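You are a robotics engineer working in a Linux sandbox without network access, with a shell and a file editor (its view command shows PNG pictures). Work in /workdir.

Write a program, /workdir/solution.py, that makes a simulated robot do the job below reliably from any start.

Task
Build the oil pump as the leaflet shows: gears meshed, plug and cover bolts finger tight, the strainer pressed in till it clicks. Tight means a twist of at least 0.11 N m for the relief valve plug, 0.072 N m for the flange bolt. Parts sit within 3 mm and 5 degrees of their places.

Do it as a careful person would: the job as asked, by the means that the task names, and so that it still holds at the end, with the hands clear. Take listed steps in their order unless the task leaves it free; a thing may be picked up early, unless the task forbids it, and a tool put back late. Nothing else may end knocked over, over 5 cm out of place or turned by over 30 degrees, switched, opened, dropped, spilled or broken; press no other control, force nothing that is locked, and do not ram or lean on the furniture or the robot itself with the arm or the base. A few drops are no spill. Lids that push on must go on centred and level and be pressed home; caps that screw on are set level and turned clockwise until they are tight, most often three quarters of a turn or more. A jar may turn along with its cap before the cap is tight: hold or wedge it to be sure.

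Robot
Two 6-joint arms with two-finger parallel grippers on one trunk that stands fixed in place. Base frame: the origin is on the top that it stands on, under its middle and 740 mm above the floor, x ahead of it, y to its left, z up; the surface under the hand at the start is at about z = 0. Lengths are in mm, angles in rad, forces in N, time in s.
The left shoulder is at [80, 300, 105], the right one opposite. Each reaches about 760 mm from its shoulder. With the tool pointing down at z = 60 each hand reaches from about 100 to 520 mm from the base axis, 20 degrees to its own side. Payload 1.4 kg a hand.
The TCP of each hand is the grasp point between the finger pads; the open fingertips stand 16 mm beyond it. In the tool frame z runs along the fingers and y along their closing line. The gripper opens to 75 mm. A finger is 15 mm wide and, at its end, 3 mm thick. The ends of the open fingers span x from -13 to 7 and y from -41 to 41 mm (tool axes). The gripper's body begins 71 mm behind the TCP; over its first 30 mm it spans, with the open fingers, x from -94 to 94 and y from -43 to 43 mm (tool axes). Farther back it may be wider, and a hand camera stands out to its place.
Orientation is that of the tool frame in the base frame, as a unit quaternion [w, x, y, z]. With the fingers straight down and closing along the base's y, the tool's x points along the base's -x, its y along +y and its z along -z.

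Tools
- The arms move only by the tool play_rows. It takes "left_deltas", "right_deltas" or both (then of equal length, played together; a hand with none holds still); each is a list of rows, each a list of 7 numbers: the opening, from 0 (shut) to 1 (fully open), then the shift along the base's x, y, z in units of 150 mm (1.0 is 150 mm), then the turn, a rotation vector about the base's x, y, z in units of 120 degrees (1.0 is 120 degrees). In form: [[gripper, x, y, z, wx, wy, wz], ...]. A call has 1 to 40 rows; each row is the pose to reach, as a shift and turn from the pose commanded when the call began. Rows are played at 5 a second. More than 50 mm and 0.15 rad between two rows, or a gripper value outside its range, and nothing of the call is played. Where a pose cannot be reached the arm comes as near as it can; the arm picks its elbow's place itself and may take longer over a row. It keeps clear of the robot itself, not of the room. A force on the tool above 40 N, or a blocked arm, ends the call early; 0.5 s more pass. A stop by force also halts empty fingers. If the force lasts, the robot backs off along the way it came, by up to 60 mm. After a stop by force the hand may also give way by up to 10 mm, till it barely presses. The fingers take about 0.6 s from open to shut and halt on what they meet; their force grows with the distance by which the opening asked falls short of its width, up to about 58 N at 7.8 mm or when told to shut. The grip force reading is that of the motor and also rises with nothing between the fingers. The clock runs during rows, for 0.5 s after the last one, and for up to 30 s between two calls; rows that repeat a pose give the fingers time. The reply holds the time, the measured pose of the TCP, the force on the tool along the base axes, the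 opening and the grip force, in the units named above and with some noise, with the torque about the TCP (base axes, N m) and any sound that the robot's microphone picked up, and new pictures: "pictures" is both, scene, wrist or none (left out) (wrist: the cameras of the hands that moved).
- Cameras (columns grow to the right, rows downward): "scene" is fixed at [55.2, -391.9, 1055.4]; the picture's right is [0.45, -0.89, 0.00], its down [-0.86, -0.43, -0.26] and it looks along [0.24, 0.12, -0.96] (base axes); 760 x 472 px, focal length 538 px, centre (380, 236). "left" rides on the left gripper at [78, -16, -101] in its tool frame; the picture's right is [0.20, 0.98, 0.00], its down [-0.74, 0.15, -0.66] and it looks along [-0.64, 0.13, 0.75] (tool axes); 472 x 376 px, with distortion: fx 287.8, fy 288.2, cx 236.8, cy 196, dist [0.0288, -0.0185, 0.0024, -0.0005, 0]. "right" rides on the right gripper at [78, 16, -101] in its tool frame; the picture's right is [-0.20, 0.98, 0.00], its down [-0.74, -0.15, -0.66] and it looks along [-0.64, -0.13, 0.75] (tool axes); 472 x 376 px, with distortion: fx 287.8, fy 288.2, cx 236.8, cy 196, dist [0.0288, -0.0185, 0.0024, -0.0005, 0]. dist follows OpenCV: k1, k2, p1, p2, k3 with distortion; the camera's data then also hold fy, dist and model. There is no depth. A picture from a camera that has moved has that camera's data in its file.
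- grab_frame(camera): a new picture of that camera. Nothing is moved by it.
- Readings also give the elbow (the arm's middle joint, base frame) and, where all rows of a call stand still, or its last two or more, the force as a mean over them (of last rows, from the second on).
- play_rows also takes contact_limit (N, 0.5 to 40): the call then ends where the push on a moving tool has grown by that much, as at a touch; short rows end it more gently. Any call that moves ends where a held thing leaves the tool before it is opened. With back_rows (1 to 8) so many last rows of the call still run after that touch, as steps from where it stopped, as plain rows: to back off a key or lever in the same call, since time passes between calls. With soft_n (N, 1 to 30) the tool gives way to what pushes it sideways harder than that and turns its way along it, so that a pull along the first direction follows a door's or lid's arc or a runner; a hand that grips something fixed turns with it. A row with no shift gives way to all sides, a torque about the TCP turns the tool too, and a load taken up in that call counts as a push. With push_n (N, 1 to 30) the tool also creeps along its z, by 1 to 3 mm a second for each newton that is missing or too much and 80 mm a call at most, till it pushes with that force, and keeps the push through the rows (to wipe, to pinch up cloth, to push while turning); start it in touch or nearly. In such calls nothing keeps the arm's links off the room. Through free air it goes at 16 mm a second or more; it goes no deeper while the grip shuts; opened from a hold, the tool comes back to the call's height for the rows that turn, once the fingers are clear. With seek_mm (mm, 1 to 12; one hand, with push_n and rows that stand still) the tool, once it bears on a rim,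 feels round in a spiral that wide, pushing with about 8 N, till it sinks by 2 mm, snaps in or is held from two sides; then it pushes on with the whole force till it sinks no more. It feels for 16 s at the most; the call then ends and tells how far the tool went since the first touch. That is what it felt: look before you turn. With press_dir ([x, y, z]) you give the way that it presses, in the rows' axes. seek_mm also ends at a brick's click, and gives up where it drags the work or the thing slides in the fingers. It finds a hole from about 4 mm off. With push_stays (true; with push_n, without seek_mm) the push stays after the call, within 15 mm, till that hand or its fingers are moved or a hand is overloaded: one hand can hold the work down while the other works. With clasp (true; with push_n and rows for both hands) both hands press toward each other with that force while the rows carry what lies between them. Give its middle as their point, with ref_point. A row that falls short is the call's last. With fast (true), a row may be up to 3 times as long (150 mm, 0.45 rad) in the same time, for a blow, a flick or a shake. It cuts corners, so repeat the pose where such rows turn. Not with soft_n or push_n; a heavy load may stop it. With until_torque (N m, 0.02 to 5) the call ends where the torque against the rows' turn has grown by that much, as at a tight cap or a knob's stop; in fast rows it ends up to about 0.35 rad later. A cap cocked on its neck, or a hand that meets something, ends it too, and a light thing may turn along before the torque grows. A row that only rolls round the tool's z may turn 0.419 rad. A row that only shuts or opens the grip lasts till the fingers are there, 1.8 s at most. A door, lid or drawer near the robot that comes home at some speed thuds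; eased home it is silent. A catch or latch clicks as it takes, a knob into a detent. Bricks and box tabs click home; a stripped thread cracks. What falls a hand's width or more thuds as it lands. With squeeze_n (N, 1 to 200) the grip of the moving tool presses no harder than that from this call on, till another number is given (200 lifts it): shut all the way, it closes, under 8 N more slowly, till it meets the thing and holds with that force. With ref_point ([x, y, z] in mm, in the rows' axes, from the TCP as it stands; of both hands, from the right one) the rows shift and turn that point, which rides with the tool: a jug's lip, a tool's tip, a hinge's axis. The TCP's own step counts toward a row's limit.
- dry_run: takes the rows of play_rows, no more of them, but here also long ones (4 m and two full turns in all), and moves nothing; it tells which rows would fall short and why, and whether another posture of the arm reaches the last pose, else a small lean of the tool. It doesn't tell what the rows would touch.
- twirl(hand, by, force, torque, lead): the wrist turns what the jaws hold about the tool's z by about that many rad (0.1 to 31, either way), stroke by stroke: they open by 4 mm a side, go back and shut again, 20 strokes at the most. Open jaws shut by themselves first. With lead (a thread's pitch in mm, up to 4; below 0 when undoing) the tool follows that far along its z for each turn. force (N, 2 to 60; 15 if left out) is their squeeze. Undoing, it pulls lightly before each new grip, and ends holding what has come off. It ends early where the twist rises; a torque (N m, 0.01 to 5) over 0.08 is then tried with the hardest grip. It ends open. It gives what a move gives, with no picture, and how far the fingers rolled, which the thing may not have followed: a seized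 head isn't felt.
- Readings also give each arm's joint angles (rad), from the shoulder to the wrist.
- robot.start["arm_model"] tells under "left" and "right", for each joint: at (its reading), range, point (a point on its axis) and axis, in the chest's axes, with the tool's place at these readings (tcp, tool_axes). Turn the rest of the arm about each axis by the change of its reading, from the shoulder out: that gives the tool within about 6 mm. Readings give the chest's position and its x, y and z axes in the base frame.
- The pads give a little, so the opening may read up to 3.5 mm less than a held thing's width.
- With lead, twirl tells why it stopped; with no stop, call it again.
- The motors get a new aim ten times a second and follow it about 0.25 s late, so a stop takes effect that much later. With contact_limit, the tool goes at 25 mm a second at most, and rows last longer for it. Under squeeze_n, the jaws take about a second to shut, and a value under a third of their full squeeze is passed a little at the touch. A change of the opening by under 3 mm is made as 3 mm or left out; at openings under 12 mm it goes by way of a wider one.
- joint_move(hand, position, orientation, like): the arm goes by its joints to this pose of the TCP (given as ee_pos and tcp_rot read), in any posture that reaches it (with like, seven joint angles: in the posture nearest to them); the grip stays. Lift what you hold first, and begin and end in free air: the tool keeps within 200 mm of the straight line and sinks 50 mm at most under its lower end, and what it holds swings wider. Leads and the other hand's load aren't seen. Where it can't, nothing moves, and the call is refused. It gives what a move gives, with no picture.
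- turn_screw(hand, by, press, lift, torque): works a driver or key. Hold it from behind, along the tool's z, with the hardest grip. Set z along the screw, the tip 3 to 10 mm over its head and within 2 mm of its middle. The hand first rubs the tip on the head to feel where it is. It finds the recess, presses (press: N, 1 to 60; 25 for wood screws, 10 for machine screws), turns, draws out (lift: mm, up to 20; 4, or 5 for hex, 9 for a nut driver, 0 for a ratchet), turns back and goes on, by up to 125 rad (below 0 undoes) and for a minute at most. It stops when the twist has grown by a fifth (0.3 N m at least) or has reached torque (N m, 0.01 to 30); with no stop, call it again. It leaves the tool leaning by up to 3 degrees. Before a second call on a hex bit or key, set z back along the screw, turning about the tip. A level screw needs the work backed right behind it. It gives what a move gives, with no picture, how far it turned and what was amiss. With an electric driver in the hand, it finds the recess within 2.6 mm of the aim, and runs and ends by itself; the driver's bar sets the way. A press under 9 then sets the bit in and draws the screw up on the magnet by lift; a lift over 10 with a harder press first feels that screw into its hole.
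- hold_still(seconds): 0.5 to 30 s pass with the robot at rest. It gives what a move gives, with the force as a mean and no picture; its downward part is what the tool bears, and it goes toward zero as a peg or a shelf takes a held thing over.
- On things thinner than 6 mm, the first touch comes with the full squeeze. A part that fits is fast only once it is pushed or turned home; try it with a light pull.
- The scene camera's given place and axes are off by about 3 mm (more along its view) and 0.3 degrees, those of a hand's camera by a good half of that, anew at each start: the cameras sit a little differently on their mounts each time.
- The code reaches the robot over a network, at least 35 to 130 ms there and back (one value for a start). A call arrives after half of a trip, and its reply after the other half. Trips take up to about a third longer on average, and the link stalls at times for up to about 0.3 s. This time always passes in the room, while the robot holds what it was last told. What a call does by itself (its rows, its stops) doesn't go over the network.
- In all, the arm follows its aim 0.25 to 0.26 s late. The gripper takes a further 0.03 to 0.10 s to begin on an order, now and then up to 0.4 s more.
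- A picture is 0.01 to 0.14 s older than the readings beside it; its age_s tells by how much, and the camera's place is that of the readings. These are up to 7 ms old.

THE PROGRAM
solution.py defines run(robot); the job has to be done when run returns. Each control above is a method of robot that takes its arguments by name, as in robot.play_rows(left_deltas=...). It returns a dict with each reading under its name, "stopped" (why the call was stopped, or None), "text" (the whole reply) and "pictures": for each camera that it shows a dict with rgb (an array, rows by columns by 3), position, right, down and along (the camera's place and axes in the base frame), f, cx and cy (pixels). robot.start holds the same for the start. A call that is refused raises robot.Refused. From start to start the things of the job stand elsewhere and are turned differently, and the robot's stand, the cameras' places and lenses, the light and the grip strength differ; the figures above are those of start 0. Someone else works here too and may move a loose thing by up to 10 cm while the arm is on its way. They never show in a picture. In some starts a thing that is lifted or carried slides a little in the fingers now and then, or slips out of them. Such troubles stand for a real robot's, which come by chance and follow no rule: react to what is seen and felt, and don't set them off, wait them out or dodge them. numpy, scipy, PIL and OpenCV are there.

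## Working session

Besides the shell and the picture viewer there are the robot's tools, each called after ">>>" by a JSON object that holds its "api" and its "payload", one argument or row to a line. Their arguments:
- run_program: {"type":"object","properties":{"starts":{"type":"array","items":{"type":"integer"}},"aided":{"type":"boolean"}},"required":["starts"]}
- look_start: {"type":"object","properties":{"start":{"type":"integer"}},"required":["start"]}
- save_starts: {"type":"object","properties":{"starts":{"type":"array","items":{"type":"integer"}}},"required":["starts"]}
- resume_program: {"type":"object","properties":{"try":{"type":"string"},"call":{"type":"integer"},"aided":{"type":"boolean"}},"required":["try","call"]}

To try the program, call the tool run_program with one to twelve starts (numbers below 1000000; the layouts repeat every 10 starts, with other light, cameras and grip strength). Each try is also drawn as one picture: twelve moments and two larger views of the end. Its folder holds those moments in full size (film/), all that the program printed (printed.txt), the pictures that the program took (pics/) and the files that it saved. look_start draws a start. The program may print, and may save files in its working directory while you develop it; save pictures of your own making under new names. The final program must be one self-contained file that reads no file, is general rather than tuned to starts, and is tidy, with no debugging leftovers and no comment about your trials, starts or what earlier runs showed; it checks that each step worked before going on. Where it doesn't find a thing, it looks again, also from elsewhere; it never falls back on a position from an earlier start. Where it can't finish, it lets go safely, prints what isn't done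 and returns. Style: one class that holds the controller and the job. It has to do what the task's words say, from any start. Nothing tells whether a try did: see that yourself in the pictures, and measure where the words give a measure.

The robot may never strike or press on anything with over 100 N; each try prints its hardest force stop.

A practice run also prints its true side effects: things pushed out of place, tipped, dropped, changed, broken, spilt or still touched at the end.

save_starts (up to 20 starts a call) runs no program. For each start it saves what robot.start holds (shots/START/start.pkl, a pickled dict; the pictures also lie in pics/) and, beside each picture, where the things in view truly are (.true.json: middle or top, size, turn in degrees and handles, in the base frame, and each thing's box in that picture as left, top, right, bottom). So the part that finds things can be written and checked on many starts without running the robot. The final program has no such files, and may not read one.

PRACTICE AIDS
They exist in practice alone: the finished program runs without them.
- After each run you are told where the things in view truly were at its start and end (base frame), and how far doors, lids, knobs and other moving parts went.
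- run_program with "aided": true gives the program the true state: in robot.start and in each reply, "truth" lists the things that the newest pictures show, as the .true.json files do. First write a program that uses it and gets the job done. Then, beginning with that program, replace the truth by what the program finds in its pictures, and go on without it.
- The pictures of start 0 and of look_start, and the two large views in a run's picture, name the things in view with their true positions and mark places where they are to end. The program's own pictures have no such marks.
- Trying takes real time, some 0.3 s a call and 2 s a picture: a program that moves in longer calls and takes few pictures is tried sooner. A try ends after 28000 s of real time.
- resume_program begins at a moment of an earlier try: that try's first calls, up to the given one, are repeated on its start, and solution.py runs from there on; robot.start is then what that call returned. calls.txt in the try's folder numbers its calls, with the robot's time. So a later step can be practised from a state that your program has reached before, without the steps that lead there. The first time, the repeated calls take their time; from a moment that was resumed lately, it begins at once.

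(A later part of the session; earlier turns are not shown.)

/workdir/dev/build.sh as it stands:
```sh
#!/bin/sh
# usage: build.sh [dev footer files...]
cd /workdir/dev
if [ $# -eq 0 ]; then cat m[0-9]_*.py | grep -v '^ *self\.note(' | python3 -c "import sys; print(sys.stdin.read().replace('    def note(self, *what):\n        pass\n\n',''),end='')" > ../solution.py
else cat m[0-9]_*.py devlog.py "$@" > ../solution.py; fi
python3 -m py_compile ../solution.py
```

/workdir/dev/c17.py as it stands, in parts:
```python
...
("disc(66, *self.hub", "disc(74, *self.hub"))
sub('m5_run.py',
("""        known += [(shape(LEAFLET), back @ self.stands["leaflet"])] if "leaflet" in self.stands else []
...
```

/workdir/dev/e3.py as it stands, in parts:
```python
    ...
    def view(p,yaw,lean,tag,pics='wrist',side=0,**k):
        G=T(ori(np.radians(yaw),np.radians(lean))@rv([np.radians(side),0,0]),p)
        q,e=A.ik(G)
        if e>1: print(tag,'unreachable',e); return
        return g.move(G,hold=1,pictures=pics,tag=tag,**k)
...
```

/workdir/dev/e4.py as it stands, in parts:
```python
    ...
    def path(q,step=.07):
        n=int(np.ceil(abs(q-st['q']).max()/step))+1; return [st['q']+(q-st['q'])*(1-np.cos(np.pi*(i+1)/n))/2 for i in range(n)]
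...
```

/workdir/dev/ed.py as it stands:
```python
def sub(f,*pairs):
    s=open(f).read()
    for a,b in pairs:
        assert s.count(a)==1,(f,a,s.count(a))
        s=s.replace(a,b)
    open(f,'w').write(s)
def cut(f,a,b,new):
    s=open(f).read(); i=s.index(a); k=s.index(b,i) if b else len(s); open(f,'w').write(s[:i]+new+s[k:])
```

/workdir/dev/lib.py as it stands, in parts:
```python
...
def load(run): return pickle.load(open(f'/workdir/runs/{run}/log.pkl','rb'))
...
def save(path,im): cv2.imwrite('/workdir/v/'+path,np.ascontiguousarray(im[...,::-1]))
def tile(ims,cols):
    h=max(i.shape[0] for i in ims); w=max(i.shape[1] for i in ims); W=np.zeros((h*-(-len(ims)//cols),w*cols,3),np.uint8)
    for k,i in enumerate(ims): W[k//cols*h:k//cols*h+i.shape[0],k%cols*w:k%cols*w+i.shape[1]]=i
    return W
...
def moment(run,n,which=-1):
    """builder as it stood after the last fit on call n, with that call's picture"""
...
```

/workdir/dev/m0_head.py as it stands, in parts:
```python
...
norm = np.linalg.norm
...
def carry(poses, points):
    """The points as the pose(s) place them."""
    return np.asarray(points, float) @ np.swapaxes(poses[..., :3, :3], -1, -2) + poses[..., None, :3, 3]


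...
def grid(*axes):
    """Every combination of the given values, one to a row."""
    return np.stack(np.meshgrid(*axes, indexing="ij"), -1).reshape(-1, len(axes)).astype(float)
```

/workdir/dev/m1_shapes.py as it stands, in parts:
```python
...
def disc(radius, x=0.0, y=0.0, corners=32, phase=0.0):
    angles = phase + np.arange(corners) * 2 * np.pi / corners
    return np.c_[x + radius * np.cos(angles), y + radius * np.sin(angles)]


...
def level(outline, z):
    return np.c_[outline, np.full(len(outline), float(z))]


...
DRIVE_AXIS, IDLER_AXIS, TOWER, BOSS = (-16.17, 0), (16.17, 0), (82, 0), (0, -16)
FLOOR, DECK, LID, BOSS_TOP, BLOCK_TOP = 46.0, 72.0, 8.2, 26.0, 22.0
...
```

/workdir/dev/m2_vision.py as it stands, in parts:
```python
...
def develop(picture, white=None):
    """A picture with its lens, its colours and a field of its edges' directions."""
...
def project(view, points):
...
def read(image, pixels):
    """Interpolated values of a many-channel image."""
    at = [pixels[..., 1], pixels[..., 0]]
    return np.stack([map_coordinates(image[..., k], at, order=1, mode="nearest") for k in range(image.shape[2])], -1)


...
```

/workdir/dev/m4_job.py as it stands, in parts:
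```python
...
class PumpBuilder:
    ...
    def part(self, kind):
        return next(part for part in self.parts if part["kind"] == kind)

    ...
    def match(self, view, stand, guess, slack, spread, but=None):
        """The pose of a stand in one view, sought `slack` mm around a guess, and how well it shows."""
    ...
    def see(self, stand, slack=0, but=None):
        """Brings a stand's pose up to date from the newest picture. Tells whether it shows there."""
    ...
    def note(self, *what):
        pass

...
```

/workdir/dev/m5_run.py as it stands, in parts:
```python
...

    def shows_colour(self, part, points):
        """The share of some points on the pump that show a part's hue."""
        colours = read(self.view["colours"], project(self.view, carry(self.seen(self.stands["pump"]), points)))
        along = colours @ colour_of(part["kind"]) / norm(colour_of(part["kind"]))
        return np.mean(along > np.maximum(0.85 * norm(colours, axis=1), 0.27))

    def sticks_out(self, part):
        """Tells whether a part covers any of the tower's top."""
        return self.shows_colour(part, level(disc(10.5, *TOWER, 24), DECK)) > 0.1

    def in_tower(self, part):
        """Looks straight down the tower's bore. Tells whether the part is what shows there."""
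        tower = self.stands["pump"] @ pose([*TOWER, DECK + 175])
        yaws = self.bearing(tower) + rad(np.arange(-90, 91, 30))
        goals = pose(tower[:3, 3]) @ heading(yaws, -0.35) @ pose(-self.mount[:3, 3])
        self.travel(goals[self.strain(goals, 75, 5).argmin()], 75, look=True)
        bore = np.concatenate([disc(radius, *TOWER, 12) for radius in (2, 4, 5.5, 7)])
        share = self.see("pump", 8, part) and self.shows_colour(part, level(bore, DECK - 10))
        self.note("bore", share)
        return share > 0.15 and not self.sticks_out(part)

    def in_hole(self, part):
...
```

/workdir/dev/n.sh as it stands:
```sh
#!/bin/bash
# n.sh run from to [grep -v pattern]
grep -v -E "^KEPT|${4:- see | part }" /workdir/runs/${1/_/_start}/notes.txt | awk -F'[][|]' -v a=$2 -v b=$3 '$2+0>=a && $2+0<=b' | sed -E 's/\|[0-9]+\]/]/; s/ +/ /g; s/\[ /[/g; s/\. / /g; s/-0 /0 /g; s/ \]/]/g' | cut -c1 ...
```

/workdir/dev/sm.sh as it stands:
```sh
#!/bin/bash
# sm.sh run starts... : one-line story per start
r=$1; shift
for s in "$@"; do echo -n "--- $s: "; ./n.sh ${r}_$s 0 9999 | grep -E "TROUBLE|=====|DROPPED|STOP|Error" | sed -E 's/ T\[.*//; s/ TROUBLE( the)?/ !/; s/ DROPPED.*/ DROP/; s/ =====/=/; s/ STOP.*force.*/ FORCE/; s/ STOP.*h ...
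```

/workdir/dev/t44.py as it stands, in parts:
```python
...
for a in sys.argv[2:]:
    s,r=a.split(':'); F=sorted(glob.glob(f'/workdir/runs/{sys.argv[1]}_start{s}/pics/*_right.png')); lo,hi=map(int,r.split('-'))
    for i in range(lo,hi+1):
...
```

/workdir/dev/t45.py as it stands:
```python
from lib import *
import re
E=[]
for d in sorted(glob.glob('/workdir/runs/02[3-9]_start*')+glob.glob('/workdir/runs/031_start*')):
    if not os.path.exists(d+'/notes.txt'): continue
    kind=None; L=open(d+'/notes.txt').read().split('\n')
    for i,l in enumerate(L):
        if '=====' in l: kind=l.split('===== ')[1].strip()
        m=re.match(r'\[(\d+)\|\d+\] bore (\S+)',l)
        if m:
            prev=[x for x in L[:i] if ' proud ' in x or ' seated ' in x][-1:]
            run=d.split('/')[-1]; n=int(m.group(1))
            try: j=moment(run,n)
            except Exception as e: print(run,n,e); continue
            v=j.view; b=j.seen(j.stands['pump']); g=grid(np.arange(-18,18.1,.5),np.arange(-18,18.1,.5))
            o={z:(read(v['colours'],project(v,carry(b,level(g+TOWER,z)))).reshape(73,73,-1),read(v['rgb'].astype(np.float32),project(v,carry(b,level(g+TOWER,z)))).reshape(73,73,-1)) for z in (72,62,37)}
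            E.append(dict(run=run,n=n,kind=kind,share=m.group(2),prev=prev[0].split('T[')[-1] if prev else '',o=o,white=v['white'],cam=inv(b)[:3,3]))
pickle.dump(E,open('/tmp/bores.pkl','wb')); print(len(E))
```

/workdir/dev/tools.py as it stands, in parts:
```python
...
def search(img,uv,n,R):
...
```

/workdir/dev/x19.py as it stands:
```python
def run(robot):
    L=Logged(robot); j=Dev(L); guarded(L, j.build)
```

```bash
cd /workdir/dev; sed -i "s/if '=====' in l: kind=l.split('===== ')\[1\].strip()/if '] ===== ' in l: kind=l.split('===== ')[1].strip()/" t45.py; python3 t45.py; cat > t46.py <<'E'
from lib import *
E=pickle.load(open('/tmp/bores.pkl','rb'))
def sh(e):
    try: return float(e['share'])
    except: return 0
E.sort(key=lambda e:(e['kind'],sh(e)))
seen=set(); ims=[]
for e in E:
    k=(e['run'],e['kind'],sh(e)<.16)
    if k in seen: continue
    seen.add(k); im=cv2.resize(np.clip(e['o'][62][1],0,255).astype(np.uint8),(100,100),interpolation=cv2.INTER_CUBIC)
    cv2.putText(im,f"{e['run'][1:3]}_{e['run'][9:]} {e['kind'][0]}{e['share']}",(1,10),0,.33,(0,255,0)); ims.append(im)
print(len(ims)); save('a.png',tile(ims,14))
E
python3 t46.py
```

```text
133
118
```

View /workdir/v/a.png

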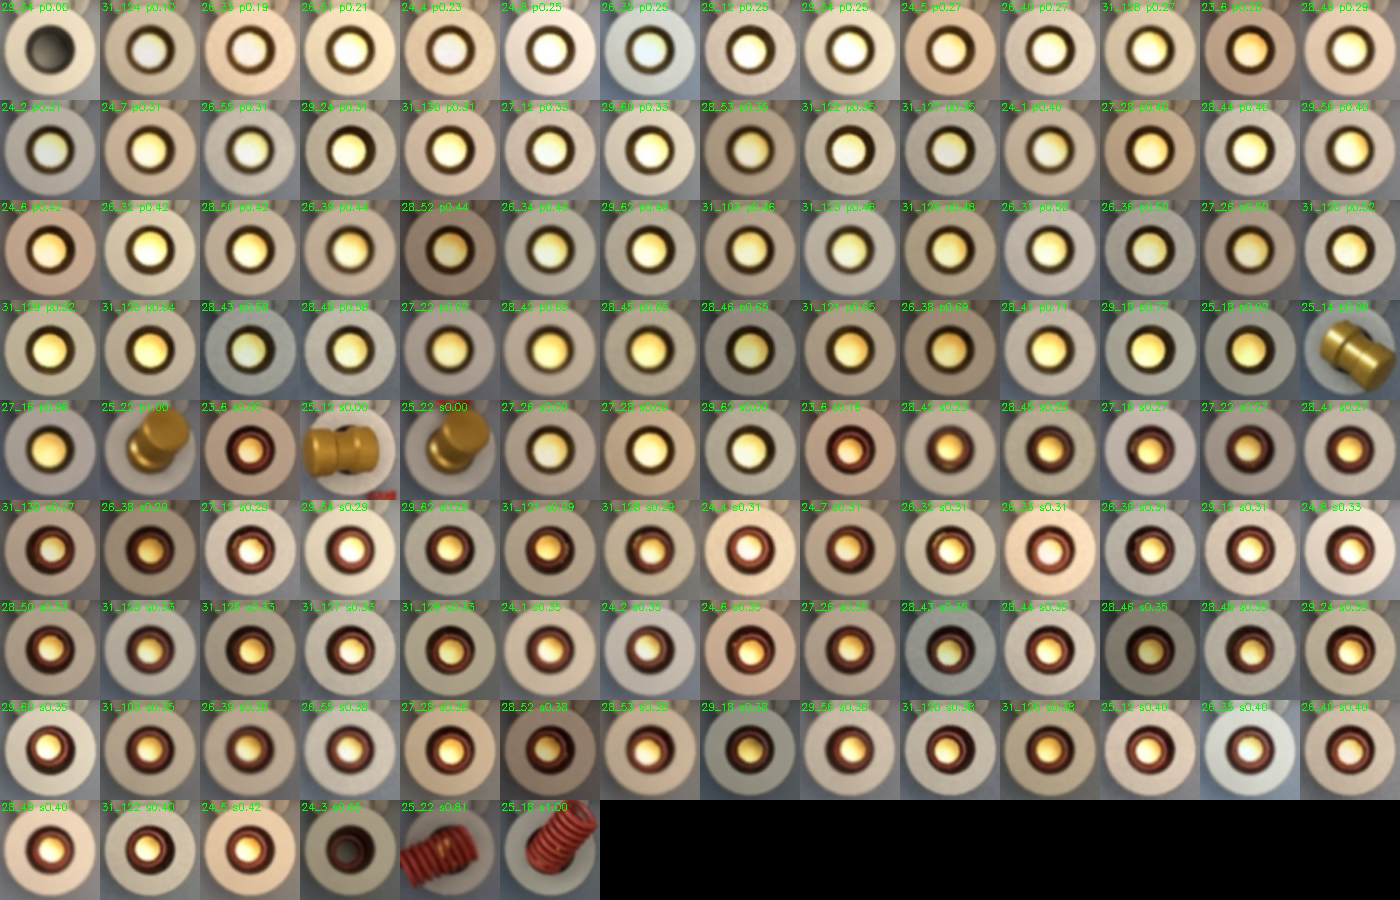

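```bash
cd /workdir/dev; cat > t47.py <<'E'
from lib import *
E=pickle.load(open('/tmp/bores.pkl','rb'))
g=grid(np.arange(-18,18.1,.5),np.arange(-18,18.1,.5)); r=norm(g,axis=1).reshape(73,73)
out={}
for e in E:
    c,rgb=e['o'][62]; y=rgb[...,1]; ratio=y[abs(r-2)<.3].mean()/y[abs(r-12)<.3].mean()
    out.setdefault(e['kind'],[]).append((round(float(ratio),2),e['run'][1:3]+'_'+e['run'][9:],e['share']))
for k,v in out.items(): v.sort(); print(k,v[:9],v[-2:])
E
python3 t47.py; cat st.py | head -40; python3 st.py 031 | cut -c1-200 | head -40
```

```text
plunger [(0.42, '29_54', '0.00'), (0.53, '25_22', '1.00'), (1.13, '24_8', '0.25'), (1.14, '26_33', '0.19'), (1.15, '26_51', '0.21'), (1.18, '24_4', '0.23'), (1.18, '26_35', '0.25'), (1.18, '29_54', '0.25'), (1.24, '29_60', '0.33')] [(1.54, '31_121', '0.65'), (1.58, '25_18', '0.92')]
spring [(0.32, '24_3', '0.65'), (0.35, '25_18', '1.00'), (0.41, '25_22', '0.81'), (0.58, '25_22', '0.00'), (0.74, '25_12', '0.00'), (1.13, '26_33', '0.31'), (1.16, '26_35', '0.40'), (1.17, '24_8', '0.33'), (1.18, '24_4', '0.31')] [(1.47, '29_62', '0.00'), (1.51, '27_28', '0.00')]
# st.py RUN : near-miss statistics
import sys,glob,re,collections
import numpy as np
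for d in sorted(glob.glob(f'/workdir/runs/{sys.argv[1]}_start*')):
    kind=None; C=collections.defaultdict(lambda:collections.Counter()); k=0; tw=[]; ev=[]; last=None
    try: L=open(d+'/notes.txt').read().split('\n')
    except Exception: continue
    for l in L:
        w=l.split()
        if len(w)<2: continue
        n=w[0].strip('[]').split('|')[0]
        if w[1]=='=====': k+=1; kind=f"{k}{w[2][:3]}"; 
        elif w[1]=='hover': C[kind]['h']+=1
        elif w[1]=='sunk': C[kind]['s']+=1
        elif w[1]=='stroke':
            C[kind]['k']+=1
            if last: tw.append(last); last=None
        elif w[1]=='twist': last=w[2][2:]
        elif w[1]=='HEARD' and 'snap' not in l: ev.append(f'{n}{w[2:]}')
        elif w[1] in('MOVED','REACH'): ev.append(f'{n}{w[1]}')
        elif w[1]=='SLID?': ev.append(f'{n}{kind}S{w[2][2:]}/{w[3][2:]}')
        elif w[1]=='TROUBLE': ev.append(f'{n}!{" ".join(w[3:6])}')
    base={'dow':1,'cov':1,'bol':1,'plu':2,'str':5}
    odd=[f"{k}:h{c['h']}s{c['s']}" for k,c in C.items() if c['s']>(3 if 'str' in k else 1 if k[-3:] in('dow','cov','bol') or k=='6plu' else 2)]
    print(d.split('start')[1],' '.join(odd),'| k',[c['k'] for c in C.values() if c['k']],' '.join(tw),'|',' '.join(ev[:9]))
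103 14str:h2s5 | k [11, 13, 13, 13, 13] 57 35 35 43 41 | 1737dowS75/79 1747dowS59/63 1878dowS68/74
120 14str:h1s4 | k [11, 13, 13, 13, 13] 66 42 36 38 34 | 1607dowS58/63
121 7dow:h3s2 14str:h1s5 | k [11, 13, 13, 13, 13] 58 34 34 36 37 | 36!drive gear is 472driS67/81
122 14str:h1s4 | k [11, 13, 13, 13, 13] 50 36 44 35 40 | 1657dowS72/87 1667dowS64/67 194!cover is lost 208!cover is lost
123 14str:h1s6 | k [11, 13, 13, 13, 13] 52 36 38 36 43 | 431!bolt is lost
124  | k []  | 79!plunger is lost 104!plunger is not 133!plunger is not 159!plunger is not 184!plunger is not 209!plunger is not 234!plunger is not
125 14str:h1s5 | k [11, 13, 13, 13, 13] 39 35 36 38 35 | 1627dowS62/72 1758dowS64/62
126 14str:h2s4 | k [11, 13, 13, 13, 13] 60 38 41 34 34 | 1818dowS66/64
127 14str:h1s5 | k [11, 13, 13, 13, 13] 49 34 33 36 34 | 1637dowS69/70
128 14str:h2s5 | k [11, 13, 13, 13, 13] 72 34 40 39 36 | 845sprS68/63 1657dowS61/61 35612bolS39/73
129 14str:h3s5 | k [11, 13, 13, 13, 13] 41 40 37 38 38 | 
130 14str:h1s4 | k [11, 13, 13, 13, 13] 51 36 34 34 36 | 1617dowS63/73 1637dowS63/81
```

```bash
cd /workdir/dev; ./n.sh 031_123 420 445 | cut -c1-110 | head -24; echo; ./n.sh 031_122 186 225 | cut -c1-110; cat > t48.py <<'E'
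# margins of the checks over logged runs
import glob,re,collections,sys
import numpy as np
S=collections.defaultdict(list)
for r in sys.argv[1:]:
  for d in sorted(glob.glob(f'/workdir/runs/{r}_start*')):
    try: L=open(d+'/notes.txt').read().split('\n')
    except Exception: continue
    tag=r[1:]+'_'+d.split('start')[1]; kind=None; W=[]
    for l in L:
        m=re.match(r'\[(\d+)\|\d+\] (.*)',l)
        if m: W.append((int(m.group(1)),m.group(2)))
    sees=collections.defaultdict(float)
    for i,(n,t) in enumerate(W):
        if t.startswith('====='): kind=t[6:]
        if t.startswith('calibrated'): S['sightings'].append((int(t.split()[1]),tag))
        m=re.match(r'found ([a-z ]+) (\d\.\d+)',t)
        if m and n<20: S['found '+m.group(1)].append((float(m.group(2)),tag))
        m=re.match(r'see ([a-z ]+) (-?\d\.\d+)',t)
        if m: sees[(m.group(1),n)]=max(sees[(m.group(1),n)],float(m.group(2)))
        if t.startswith('seated') and not W[i-2][1].startswith('seated'):
            a,b=float(t.split()[1]),float(W[i+2][1].split()[1])
            if not any('TROUBLE' in x for k,x in W if n-4<=k<n): S['seated '+kind].append((round(max(a-.02,b-.14),2),f'{tag}:{n}'))
        if t.startswith('grip') and W[i-1][1].startswith('part'): S['source '+kind].append((float(re.search(r' (\d\.\d+)',W[i-1][1]).group(1)),f'{tag}:{n}'))
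        if t.startswith('shut'): S['shut '+kind].append((float(t.split()[1]),f'{tag}:{n}'))
    for (s,n),v in sees.items(): S['see '+s].append((v,f'{tag}:{n}'))
for k,v in sorted(S.items()):
    v.sort(); print(k,len(v),'med',np.median([x[0] for x in v]).round(2),'max',v[-1][0],' '.join(f'{a}@{b}' for a,b in v[:4]))
E
python3 t48.py 026 028 031
```

```text
[420] twist 0.36 11.90
[420] stroke 12 62.83 11.90 [-0.5 1 0.6 -0.2 0 -0.8] [0.03] [-6.3, -1.5, 0.6] T[373, -200] z[64, 90] y20 t0
[423] ===== bolt
[424] grip bolt 30.00 0 0 9.91 1.40 False
[431] shut 15.10 52.10 [1.3 0.2 1.2 0.1 0.5 -0.5] T[601, -441] z[12, 38] y13 t1
[431] TROUBLE the bolt is lost
[434] seated 0.98 [-0.1 0.1 0.9 0 0 23.9] T[602, -440] z[12, 38] y14 t0
[434] seated 0.98 [-0.1 0.1 1 0 0 24] T[602, -440] z[12, 38] y14 t0
[435] grip bolt 30.00 0 0 25.59 17.08 False
[440] shut 11.90 52.20 [0 0.3 0.6 0.1 0.2 0] T[602, -440] z[12, 38] y13 t0
[444] hover [1 -0.9 5.1 0.1 0 -0.2] T[356, -104] z[85, 112] y74 t2
[445] hover [-1.5 0.8 2.7 0.3 0.1 0.6] T[353, -105] z[83, 110] y74 t2

[191] shut 27.00 53.60 [-3.7 0 -0.2 0 -0.6 -0.2] T[642, -223] z[0, 26] y-42 t0
 [194] STOP stopped in row 9 (right hand): the held thing left the tool; the commanded pose is now the
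[194] TROUBLE the cover is lost
[197] spied 0 1.30 [548.3 -197 -0.4 -33.8 0] T[558, -200] z[0, 26] y-34 t0
[198] closer 1.29 [548.9 -197.5 -0.2 -33.7 0] T[558, -200] z[0, 26] y-34 t0
[201] pinned 1.05 [174.2 104.9 -0.2 0.7] T[558, -200] z[0, 26] y-34 t0
[202] grip cover 14.00 0 5 6.41 2.78 False
[207] shut 26.40 53.70 [-1.3 0.1 -0.9 0.2 -0.1 0.4] T[559, -201] z[0, 26] y-33 t0
 [208] STOP stopped in row 12 (right hand): the held thing left the tool; the commanded pose is now th
[208] TROUBLE the cover is lost
[211] spied 0 1.29 [550.6 -198.6 0.9 -28.9 0] T[560, -201] z[0, 26] y-29 t0
[212] closer 1.33 [551.1 -200.4 -0.4 -28.9 0] T[560, -201] z[0, 26] y-29 t0
[213] grip cover 0.00 0 10 7.76 4.69 False
[219] shut 26.50 53.90 [0 0 -2.5 0.4 0.2 0.7] T[561, -200] z[1, 27] y-28 t0
[223] hover [-1.7 1.3 3.2 0.1 0.2 0.3] T[364, -150] z[83, 110] y-45 t0
[224] hover [-0.3 -0.2 3.9 0 0.3 -0.1] T[364, -152] z[84, 110] y-45 t0
[225] sunk 8.00 [0.3 0.9 -6.3 0.2 0 -0.1] [-0.9, -0.5, -1.5] T[365, -152] z[74, 100] y-45 t0
found bolt block 34 med 0.68 max 0.75 0.59@28_42 0.6@31_124 0.61@26_34 0.64@28_45
found cover 34 med 0.93 max 0.97 0.88@28_42 0.89@26_39 0.89@28_45 0.89@28_53
found idler gear 34 med 0.9 max 0.94 0.76@31_124 0.77@26_34 0.85@28_44 0.87@28_42
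found leaflet 34 med 0.98 max 1.0 0.91@26_34 0.93@28_53 0.95@28_42 0.95@28_43
found parts block 34 med 0.83 max 0.88 0.8@26_39 0.8@28_42 0.8@31_103 0.8@31_128
found pump 34 med 0.99 max 0.99 0.97@28_42 0.98@26_33 0.98@26_36 0.98@26_39
seated bolt 120 med 0.99 max 1.12 0.74@28_42:449 0.81@26_39:284 0.85@28_42:290 0.87@28_43:426
seated cover 30 med 0.88 max 1.03 0.7@26_39:196 0.71@28_41:197 0.75@28_49:191 0.75@28_53:198
seated dowel 60 med 0.82 max 0.94 0.61@26_55:174 0.67@31_125:165 0.72@26_35:167 0.72@26_55:161
seated drive gear 34 med 0.87 max 0.91 0.83@26_33:44 0.83@26_39:46 0.83@28_45:42 0.84@26_40:51
seated idler gear 34 med 0.86 max 0.94 0.77@28_42:59 0.78@28_53:57 0.82@26_39:61 0.82@26_55:56
seated plug 30 med 0.81 max 1.01 0.73@28_53:103 0.73@31_128:104 0.75@26_55:98 0.75@28_42:103
seated spindle 34 med 0.86 max 0.92 0.77@28_42:29 0.78@26_55:29 0.79@31_124:30 0.8@28_44:31
seated strainer 30 med 0.63 max 0.85 0.54@26_39:516 0.54@28_53:530 0.56@31_123:534 0.58@26_55:498
see bolt block 557 med 0.71 max 0.95 0.51@26_39:426 0.54@31_123:521 0.56@26_33:484 0.56@28_43:510
see cover 93 med 1.01 max 1.13 0.9@26_38:193 0.92@31_125:183 0.93@26_38:188 0.95@26_39:186
see idler gear 102 med 1.08 max 1.14 0.79@26_34:51 0.81@31_124:53 0.87@26_34:47 0.91@28_44:47
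see parts block 621 med 0.88 max 1.0 0.0@26_38:45 0.0@26_40:52 0.0@28_48:47 0.0@28_50:45
see pump 4329 med 0.81 max 1.0 0.0@31_122:199 0.0@31_122:200 0.48@31_122:201 0.52@26_39:431
see spring 39 med 0.54 max 0.88 0.19@26_51:133 0.36@26_34:116 0.44@26_31:84 0.44@26_31:89
shut bolt 122 med 11.8 max 15.2 11.6@26_40:203 11.6@26_40:280 11.6@26_40:355 11.6@28_43:343
shut cover 32 med 27.0 max 27.4 26.2@28_53:190 26.3@31_103:195 26.3@31_123:186 26.4@26_33:181
shut dowel 60 med 8.5 max 8.7 8.3@26_36:174 8.3@31_125:170 8.4@26_39:161 8.4@26_39:175
shut drive gear 35 med 39.1 max 39.2 38.9@28_45:34 38.9@28_49:36 38.9@31_121:35 39.0@26_32:35
shut idler gear 34 med 38.9 max 39.1 38.8@26_40:56 38.8@26_51:48 38.8@26_55:48 38.8@28_50:49
shut plug 30 med 21.05 max 21.1 20.7@28_49:95 20.7@31_103:103 20.8@26_33:92 20.8@28_50:95
shut plunger 34 med 14.05 max 14.2 13.9@26_55:62 13.9@28_43:61 13.9@28_48:64 13.9@28_50:63
shut spindle 35 med 10.5 max 10.6 10.2@26_36:21 10.4@26_31:21 10.4@26_34:21 10.4@26_35:21
shut spring 38 med 12.5 max 12.9 0.0@26_31:111 0.0@26_34:116 0.0@26_34:139 0.0@26_34:94
shut strainer 31 med 55.6 max 55.9 54.2@28_42:522 54.2@28_52:502 54.2@31_128:508 54.3@26_38:516
sightings 34 med 11.0 max 12 10@26_32 10@26_39 10@28_42 10@28_52
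source bolt 122 med 0.94 max 1.08 0.81@31_129:418 0.82@26_39:272 0.82@28_53:277 0.83@28_42:279
source dowel 60 med 1.05 max 1.2 0.88@31_127:154 0.9@31_128:157 0.91@26_38:161 0.94@26_33:164
source drive gear 35 med 1.05 max 1.09 1.0@31_128:32 1.01@28_46:30 1.01@28_50:31 1.02@28_44:32
source plug 30 med 0.96 max 1.02 0.78@28_49:91 0.81@26_33:88 0.81@26_39:91 0.81@28_53:90
source plunger 34 med 0.93 max 1.02 0.73@31_127:61 0.78@31_128:61 0.87@26_40:66 0.87@26_51:57
source spindle 35 med 0.99 max 1.12 0.74@26_40:26 0.82@31_128:17 0.85@26_38:17 0.9@26_35:17
source spring 30 med 0.92 max 1.2 0.45@26_36:76 0.45@26_55:72 0.5@26_39:76 0.53@26_40:80
source strainer 30 med 0.92 max 0.98 0.85@28_41:505 0.87@26_55:481 0.87@28_45:490 0.88@28_42:512
```

```bash
cd /workdir/dev; python3 - <<'E'
from ed import *
sub('m5_run.py',
('''    def shows_colour(self, part, points):
        """The share of some points on the pump that show a part's hue."""
        colours = read(self.view["colours"], project(self.view, carry(self.seen(self.stands["pump"]), points)))
''','''    def on_tower(self, layer, radii, height):
        """What a layer of the newest view shows on circles round the tower's axis."""
        points = level(np.concatenate([disc(radius, *TOWER, 24) for radius in radii]), height)
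        return read(self.view[layer], project(self.view, carry(self.seen(self.stands["pump"]), points)))

    def shows_colour(self, part, radii, height):
        """The share of such circles that shows a part's hue."""
        colours = self.on_tower("colours", radii, height)
'''),
("self.shows_colour(part, level(disc(10.5, *TOWER, 24), DECK)) > 0.1","self.shows_colour(part, [10.5], DECK) > 0.1"),
('''        """Looks straight down the tower's bore. Tells whether the part is what shows there."""''',
 '''        """Looks straight down the tower's bore. Tells whether the part shows there, by its hue or its gleam."""'''),
('''        bore = np.concatenate([disc(radius, *TOWER, 12) for radius in (2, 4, 5.5, 7)])
        share = self.see("pump", 8, part) and self.shows_colour(part, level(bore, DECK - 10))
        self.note("bore", share)
        return share > 0.15 and not self.sticks_out(part)
''','''        if not self.see("pump", 8, part) or self.sticks_out(part):
            return False
        light = self.on_tower("rgb", [2], DECK - 10).mean() / self.on_tower("rgb", [12], DECK).mean()
        share = self.shows_colour(part, [2, 4, 5.5, 7], DECK - 10)
        self.note("bore", light, share)
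        return share > 0.1 or (part["kind"] == "plunger" and light > 0.75)
'''))
E
cat > t49.py <<'E'
# crops near the fingers: t49.py RUN start:from-to ...
from lib import *
import sys
ims=[]
for a in sys.argv[2:]:
    s,r=a.split(':'); F=sorted(glob.glob(f'/workdir/runs/{sys.argv[1]}_start{s}/pics/*_right.png')); lo,hi=map(int,r.split('-'))
    for i in range(lo,hi+1):
        im=cv2.imread(F[i])[85:225,190:285,::-1]; o=cv2.resize((255*(im/255)**.65).astype(np.uint8),None,fx=2,fy=2,interpolation=cv2.INTER_CUBIC); cv2.putText(o,f'{s}:{i}',(3,12),0,.45,(255,255,0)); ims.append(o)
save('a.png',tile(ims,8))
E
python3 t49.py 030 120:18-33 103:141-156
```

```text
(no output)
```

View /workdir/v/a.png

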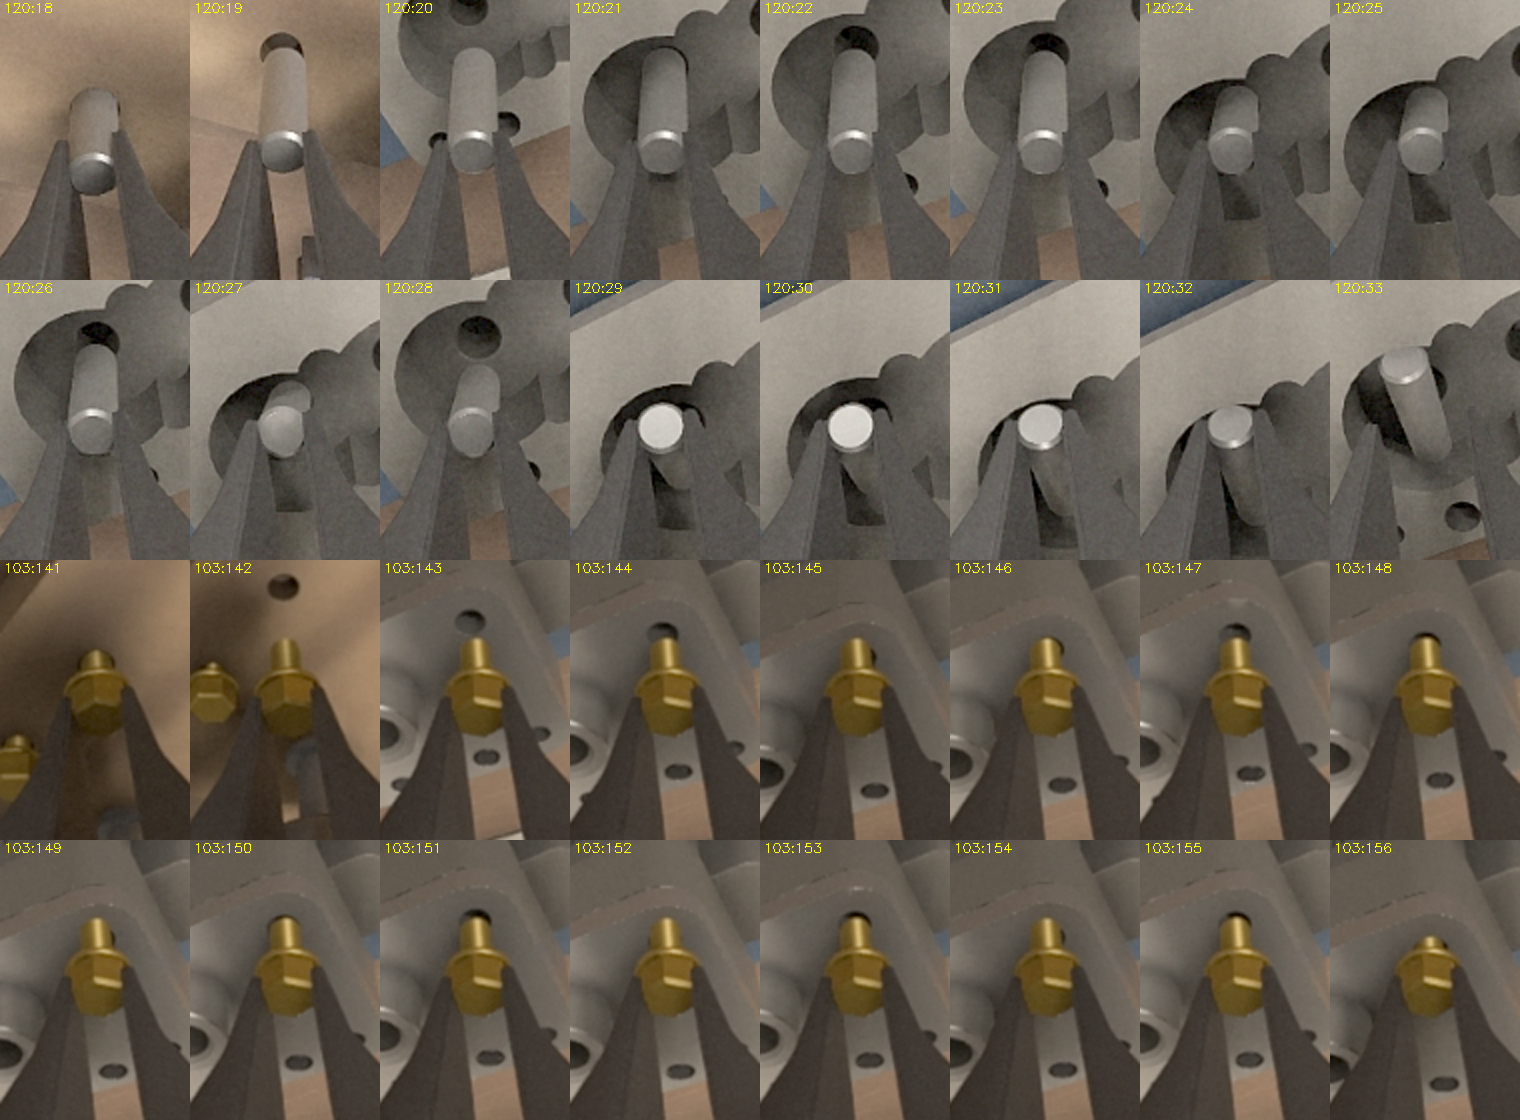

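>>> {"api": "save_starts", "payload": {
  "starts": [200,201,202,203,204,205,206,207,208,209,210,211,212,213,214,215,216,217,218,219]
}}

```text
shots/200: start.pkl, pics/000_scene.true.json, pics/000_right.true.json, pics/000_left.true.json
shots/201: start.pkl, pics/000_scene.true.json, pics/000_right.true.json, pics/000_left.true.json
shots/202: start.pkl, pics/000_scene.true.json, pics/000_right.true.json, pics/000_left.true.json
shots/203: start.pkl, pics/000_scene.true.json, pics/000_right.true.json, pics/000_left.true.json
shots/204: start.pkl, pics/000_scene.true.json, pics/000_right.true.json, pics/000_left.true.json
shots/205: start.pkl, pics/000_scene.true.json, pics/000_right.true.json, pics/000_left.true.json
shots/206: start.pkl, pics/000_scene.true.json, pics/000_right.true.json, pics/000_left.true.json
start 207: the simulator could not run this start; take another
shots/208: start.pkl, pics/000_scene.true.json, pics/000_right.true.json, pics/000_left.true.json
shots/209: start.pkl, pics/000_scene.true.json, pics/000_right.true.json, pics/000_left.true.json
shots/210: start.pkl, pics/000_scene.true.json, pics/000_right.true.json, pics/000_left.true.json
shots/211: start.pkl, pics/000_scene.true.json, pics/000_right.true.json, pics/000_left.true.json
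shots/212: start.pkl, pics/000_scene.true.json, pics/000_right.true.json, pics/000_left.true.json
shots/213: start.pkl, pics/000_scene.true.json, pics/000_right.true.json, pics/000_left.true.json
shots/214: start.pkl, pics/000_scene.true.json, pics/000_right.true.json, pics/000_left.true.json
shots/215: start.pkl, pics/000_scene.true.json, pics/000_right.true.json, pics/000_left.true.json
shots/216: start.pkl, pics/000_scene.true.json, pics/000_right.true.json, pics/000_left.true.json
start 217: the simulator could not run this start; take another
shots/218: start.pkl, pics/000_scene.true.json, pics/000_right.true.json, pics/000_left.true.json
shots/219: start.pkl, pics/000_scene.true.json, pics/000_right.true.json, pics/000_left.true.json
```

>>> {"api": "save_starts", "payload": {
  "starts": [220,221,222,223,224,225,226,228,229,230,231,232,233,234,235,236,238,239,240,241]
}}

```text
shots/220: start.pkl, pics/000_scene.true.json, pics/000_right.true.json, pics/000_left.true.json
shots/221: start.pkl, pics/000_scene.true.json, pics/000_right.true.json, pics/000_left.true.json
shots/222: start.pkl, pics/000_scene.true.json, pics/000_right.true.json, pics/000_left.true.json
shots/223: start.pkl, pics/000_scene.true.json, pics/000_right.true.json, pics/000_left.true.json
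shots/224: start.pkl, pics/000_scene.true.json, pics/000_right.true.json, pics/000_left.true.json
shots/225: start.pkl, pics/000_scene.true.json, pics/000_right.true.json, pics/000_left.true.json
shots/226: start.pkl, pics/000_scene.true.json, pics/000_right.true.json, pics/000_left.true.json
shots/228: start.pkl, pics/000_scene.true.json, pics/000_right.true.json, pics/000_left.true.json
shots/229: start.pkl, pics/000_scene.true.json, pics/000_right.true.json, pics/000_left.true.json
shots/230: start.pkl, pics/000_scene.true.json, pics/000_right.true.json, pics/000_left.true.json
shots/231: start.pkl, pics/000_scene.true.json, pics/000_right.true.json, pics/000_left.true.json
shots/232: start.pkl, pics/000_scene.true.json, pics/000_right.true.json, pics/000_left.true.json
shots/233: start.pkl, pics/000_scene.true.json, pics/000_right.true.json, pics/000_left.true.json
shots/234: start.pkl, pics/000_scene.true.json, pics/000_right.true.json, pics/000_left.true.json
shots/235: start.pkl, pics/000_scene.true.json, pics/000_right.true.json, pics/000_left.true.json
shots/236: start.pkl, pics/000_scene.true.json, pics/000_right.true.json, pics/000_left.true.json
shots/238: start.pkl, pics/000_scene.true.json, pics/000_right.true.json, pics/000_left.true.json
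shots/239: start.pkl, pics/000_scene.true.json, pics/000_right.true.json, pics/000_left.true.json
start 240: the simulator could not run this start; take another
shots/241: start.pkl, pics/000_scene.true.json, pics/000_right.true.json, pics/000_left.true.json
```

>>> {"api": "save_starts", "payload": {
  "starts": [242,243,244,245,246,248,249,250,251,252,253,254,255,256,258,259,260,261,262,263]
}}

```text
shots/242: start.pkl, pics/000_scene.true.json, pics/000_right.true.json, pics/000_left.true.json
shots/243: start.pkl, pics/000_scene.true.json, pics/000_right.true.json, pics/000_left.true.json
shots/244: start.pkl, pics/000_scene.true.json, pics/000_right.true.json, pics/000_left.true.json
shots/245: start.pkl, pics/000_scene.true.json, pics/000_right.true.json, pics/000_left.true.json
shots/246: start.pkl, pics/000_scene.true.json, pics/000_right.true.json, pics/000_left.true.json
shots/248: start.pkl, pics/000_scene.true.json, pics/000_right.true.json, pics/000_left.true.json
shots/249: start.pkl, pics/000_scene.true.json, pics/000_right.true.json, pics/000_left.true.json
shots/250: start.pkl, pics/000_scene.true.json, pics/000_right.true.json, pics/000_left.true.json
shots/251: start.pkl, pics/000_scene.true.json, pics/000_right.true.json, pics/000_left.true.json
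shots/252: start.pkl, pics/000_scene.true.json, pics/000_right.true.json, pics/000_left.true.json
shots/253: start.pkl, pics/000_scene.true.json, pics/000_right.true.json, pics/000_left.true.json
shots/254: start.pkl, pics/000_scene.true.json, pics/000_right.true.json, pics/000_left.true.json
shots/255: start.pkl, pics/000_scene.true.json, pics/000_right.true.json, pics/000_left.true.json
shots/256: start.pkl, pics/000_scene.true.json, pics/000_right.true.json, pics/000_left.true.json
shots/258: start.pkl, pics/000_scene.true.json, pics/000_right.true.json, pics/000_left.true.json
shots/259: start.pkl, pics/000_scene.true.json, pics/000_right.true.json, pics/000_left.true.json
start 260: the simulator could not run this start; take another
shots/261: start.pkl, pics/000_scene.true.json, pics/000_right.true.json, pics/000_left.true.json
shots/262: start.pkl, pics/000_scene.true.json, pics/000_right.true.json, pics/000_left.true.json
shots/263: start.pkl, pics/000_scene.true.json, pics/000_right.true.json, pics/000_left.true.json
```

>>> {"api": "save_starts", "payload": {
  "starts": [264,265,266,268,269,270,271,272,273,274,275,276,278,279,280,281,282,283,284,285]
}}

```text
shots/264: start.pkl, pics/000_scene.true.json, pics/000_right.true.json, pics/000_left.true.json
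shots/265: start.pkl, pics/000_scene.true.json, pics/000_right.true.json, pics/000_left.true.json
shots/266: start.pkl, pics/000_scene.true.json, pics/000_right.true.json, pics/000_left.true.json
shots/268: start.pkl, pics/000_scene.true.json, pics/000_right.true.json, pics/000_left.true.json
shots/269: start.pkl, pics/000_scene.true.json, pics/000_right.true.json, pics/000_left.true.json
shots/270: start.pkl, pics/000_scene.true.json, pics/000_right.true.json, pics/000_left.true.json
shots/271: start.pkl, pics/000_scene.true.json, pics/000_right.true.json, pics/000_left.true.json
shots/272: start.pkl, pics/000_scene.true.json, pics/000_right.true.json, pics/000_left.true.json
shots/273: start.pkl, pics/000_scene.true.json, pics/000_right.true.json, pics/000_left.true.json
shots/274: start.pkl, pics/000_scene.true.json, pics/000_right.true.json, pics/000_left.true.json
shots/275: start.pkl, pics/000_scene.true.json, pics/000_right.true.json, pics/000_left.true.json
shots/276: start.pkl, pics/000_scene.true.json, pics/000_right.true.json, pics/000_left.true.json
shots/278: start.pkl, pics/000_scene.true.json, pics/000_right.true.json, pics/000_left.true.json
shots/279: start.pkl, pics/000_scene.true.json, pics/000_right.true.json, pics/000_left.true.json
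shots/280: start.pkl, pics/000_scene.true.json, pics/000_right.true.json, pics/000_left.true.json
shots/281: start.pkl, pics/000_scene.true.json, pics/000_right.true.json, pics/000_left.true.json
shots/282: start.pkl, pics/000_scene.true.json, pics/000_right.true.json, pics/000_left.true.json
shots/283: start.pkl, pics/000_scene.true.json, pics/000_right.true.json, pics/000_left.true.json
shots/284: start.pkl, pics/000_scene.true.json, pics/000_right.true.json, pics/000_left.true.json
shots/285: start.pkl, pics/000_scene.true.json, pics/000_right.true.json, pics/000_left.true.json
```

>>> {"api": "save_starts", "payload": {
  "starts": [286,288,289,290,291,292,293,294,295,296,298,299,227,237,247,257,267,277,287,297]
}}

```text
shots/286: start.pkl, pics/000_scene.true.json, pics/000_right.true.json, pics/000_left.true.json
shots/288: start.pkl, pics/000_scene.true.json, pics/000_right.true.json, pics/000_left.true.json
shots/289: start.pkl, pics/000_scene.true.json, pics/000_right.true.json, pics/000_left.true.json
shots/290: start.pkl, pics/000_scene.true.json, pics/000_right.true.json, pics/000_left.true.json
shots/291: start.pkl, pics/000_scene.true.json, pics/000_right.true.json, pics/000_left.true.json
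shots/292: start.pkl, pics/000_scene.true.json, pics/000_right.true.json, pics/000_left.true.json
shots/293: start.pkl, pics/000_scene.true.json, pics/000_right.true.json, pics/000_left.true.json
shots/294: start.pkl, pics/000_scene.true.json, pics/000_right.true.json, pics/000_left.true.json
shots/295: start.pkl, pics/000_scene.true.json, pics/000_right.true.json, pics/000_left.true.json
shots/296: start.pkl, pics/000_scene.true.json, pics/000_right.true.json, pics/000_left.true.json
shots/298: start.pkl, pics/000_scene.true.json, pics/000_right.true.json, pics/000_left.true.json
shots/299: start.pkl, pics/000_scene.true.json, pics/000_right.true.json, pics/000_left.true.json
shots/227: start.pkl, pics/000_scene.true.json, pics/000_right.true.json, pics/000_left.true.json
shots/237: start.pkl, pics/000_scene.true.json, pics/000_right.true.json, pics/000_left.true.json
shots/247: start.pkl, pics/000_scene.true.json, pics/000_right.true.json, pics/000_left.true.json
shots/257: start.pkl, pics/000_scene.true.json, pics/000_right.true.json, pics/000_left.true.json
shots/267: start.pkl, pics/000_scene.true.json, pics/000_right.true.json, pics/000_left.true.json
start 277: the simulator could not run this start; take another
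shots/287: start.pkl, pics/000_scene.true.json, pics/000_right.true.json, pics/000_left.true.json
start 297: the simulator could not run this start; take another
```

```bash
cd /workdir/dev; cat > t50.py <<'E'
from lib import *
T=[]
for s in range(200,300):
    f=f'/workdir/shots/{s}/start.pkl'
    if not os.path.exists(f): continue
    st=pickle.load(open(f,'rb')); p=st['pictures']['right']; rgb=p['rgb'].astype(np.float32); v=develop(p)
    y=rgb.mean(-1); patch=y[225:265,365:400]; noise=(patch-cv2.GaussianBlur(y,(0,0),1.5)[225:265,365:400]).std()
    g1=np.hypot(*np.gradient(cv2.GaussianBlur(y,(0,0),.6))); g2=np.hypot(*np.gradient(cv2.GaussianBlur(y,(0,0),2.5)))
    m=g2>np.percentile(g2,98); table=np.median(v['colours'][20:120,100:370],axis=(0,1))
    T.append([s,np.median(y[:150]),patch.mean(),noise/patch.mean()*100,np.percentile(g1[m],90)/np.percentile(g2[m],90),*v['white'],*table,p['f'],np.percentile(y,99.9)])
T=np.array(T); names='table finger noise% sharp wR wB tR tB f top'.split()
for k,n in enumerate(names,1):
    o=T[:,k].argsort(); print(n,'med %.2f'%np.median(T[:,k]),'lo',[(int(T[i,0]),round(float(T[i,k]),2)) for i in o[:4]],'hi',[(int(T[i,0]),round(float(T[i,k]),2)) for i in o[::-1][:4]])
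E
python3 t50.py
```

```text
table med 70.83 lo [(232, 47.0), (224, 50.67), (267, 52.33), (257, 52.67)] hi [(265, 109.67), (298, 100.33), (299, 100.0), (258, 99.0)]
finger med 38.21 lo [(261, 21.11), (251, 22.1), (267, 24.56), (293, 25.74)] hi [(275, 61.66), (208, 53.19), (241, 52.8), (285, 51.32)]
noise% med 4.56 lo [(247, 2.06), (278, 2.39), (238, 2.55), (271, 2.84)] hi [(267, 10.97), (274, 8.97), (268, 7.66), (237, 7.4)]
sharp med 2.32 lo [(247, 1.84), (221, 1.89), (219, 1.93), (246, 1.99)] hi [(214, 2.78), (200, 2.78), (272, 2.77), (259, 2.67)]
wR med 0.08 lo [(266, -0.04), (253, -0.0), (243, 0.02), (201, 0.02)] hi [(225, 0.38), (276, 0.22), (259, 0.19), (216, 0.16)]
wB med -0.09 lo [(225, -0.27), (210, -0.2), (261, -0.19), (259, -0.18)] hi [(235, 0.05), (255, 0.03), (268, 0.03), (221, 0.02)]
tR med 0.13 lo [(275, 0.03), (255, 0.04), (235, 0.04), (263, 0.04)] hi [(266, 0.17), (236, 0.16), (257, 0.16), (222, 0.16)]
tB med -0.12 lo [(279, -0.17), (236, -0.16), (286, -0.16), (222, -0.16)] hi [(210, -0.04), (261, -0.07), (245, -0.08), (285, -0.08)]
f med 287.80 lo [(200, 287.8), (201, 287.8), (202, 287.8), (203, 287.8)] hi [(299, 287.8), (298, 287.8), (296, 287.8), (295, 287.8)]
top med 157.00 lo [(228, 106.67), (293, 108.33), (201, 110.0), (218, 110.33)] hi [(287, 225.67), (230, 218.33), (265, 211.51), (200, 205.33)]
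```

```bash
cd /workdir/dev; ./build.sh x19.py; sed -i 's/ STOP.\*held.\*\/ SLIP\/;/ STOP.*held.*\/ SLIP\/; \/ STOP.*the to\/d;/' sm.sh; python3 - <<'E'
from lib import *
j=moment('031_start124',79); N=[]; j.note=lambda *w:N.append(w); j.travel=lambda *a,**k:None; j.shunned=[]
p=j.part('plunger'); print(j.in_tower(p),N[-1])
E
```

```text
True ('bore', np.float32(1.2572113), np.float64(0.13541666666666666))
```

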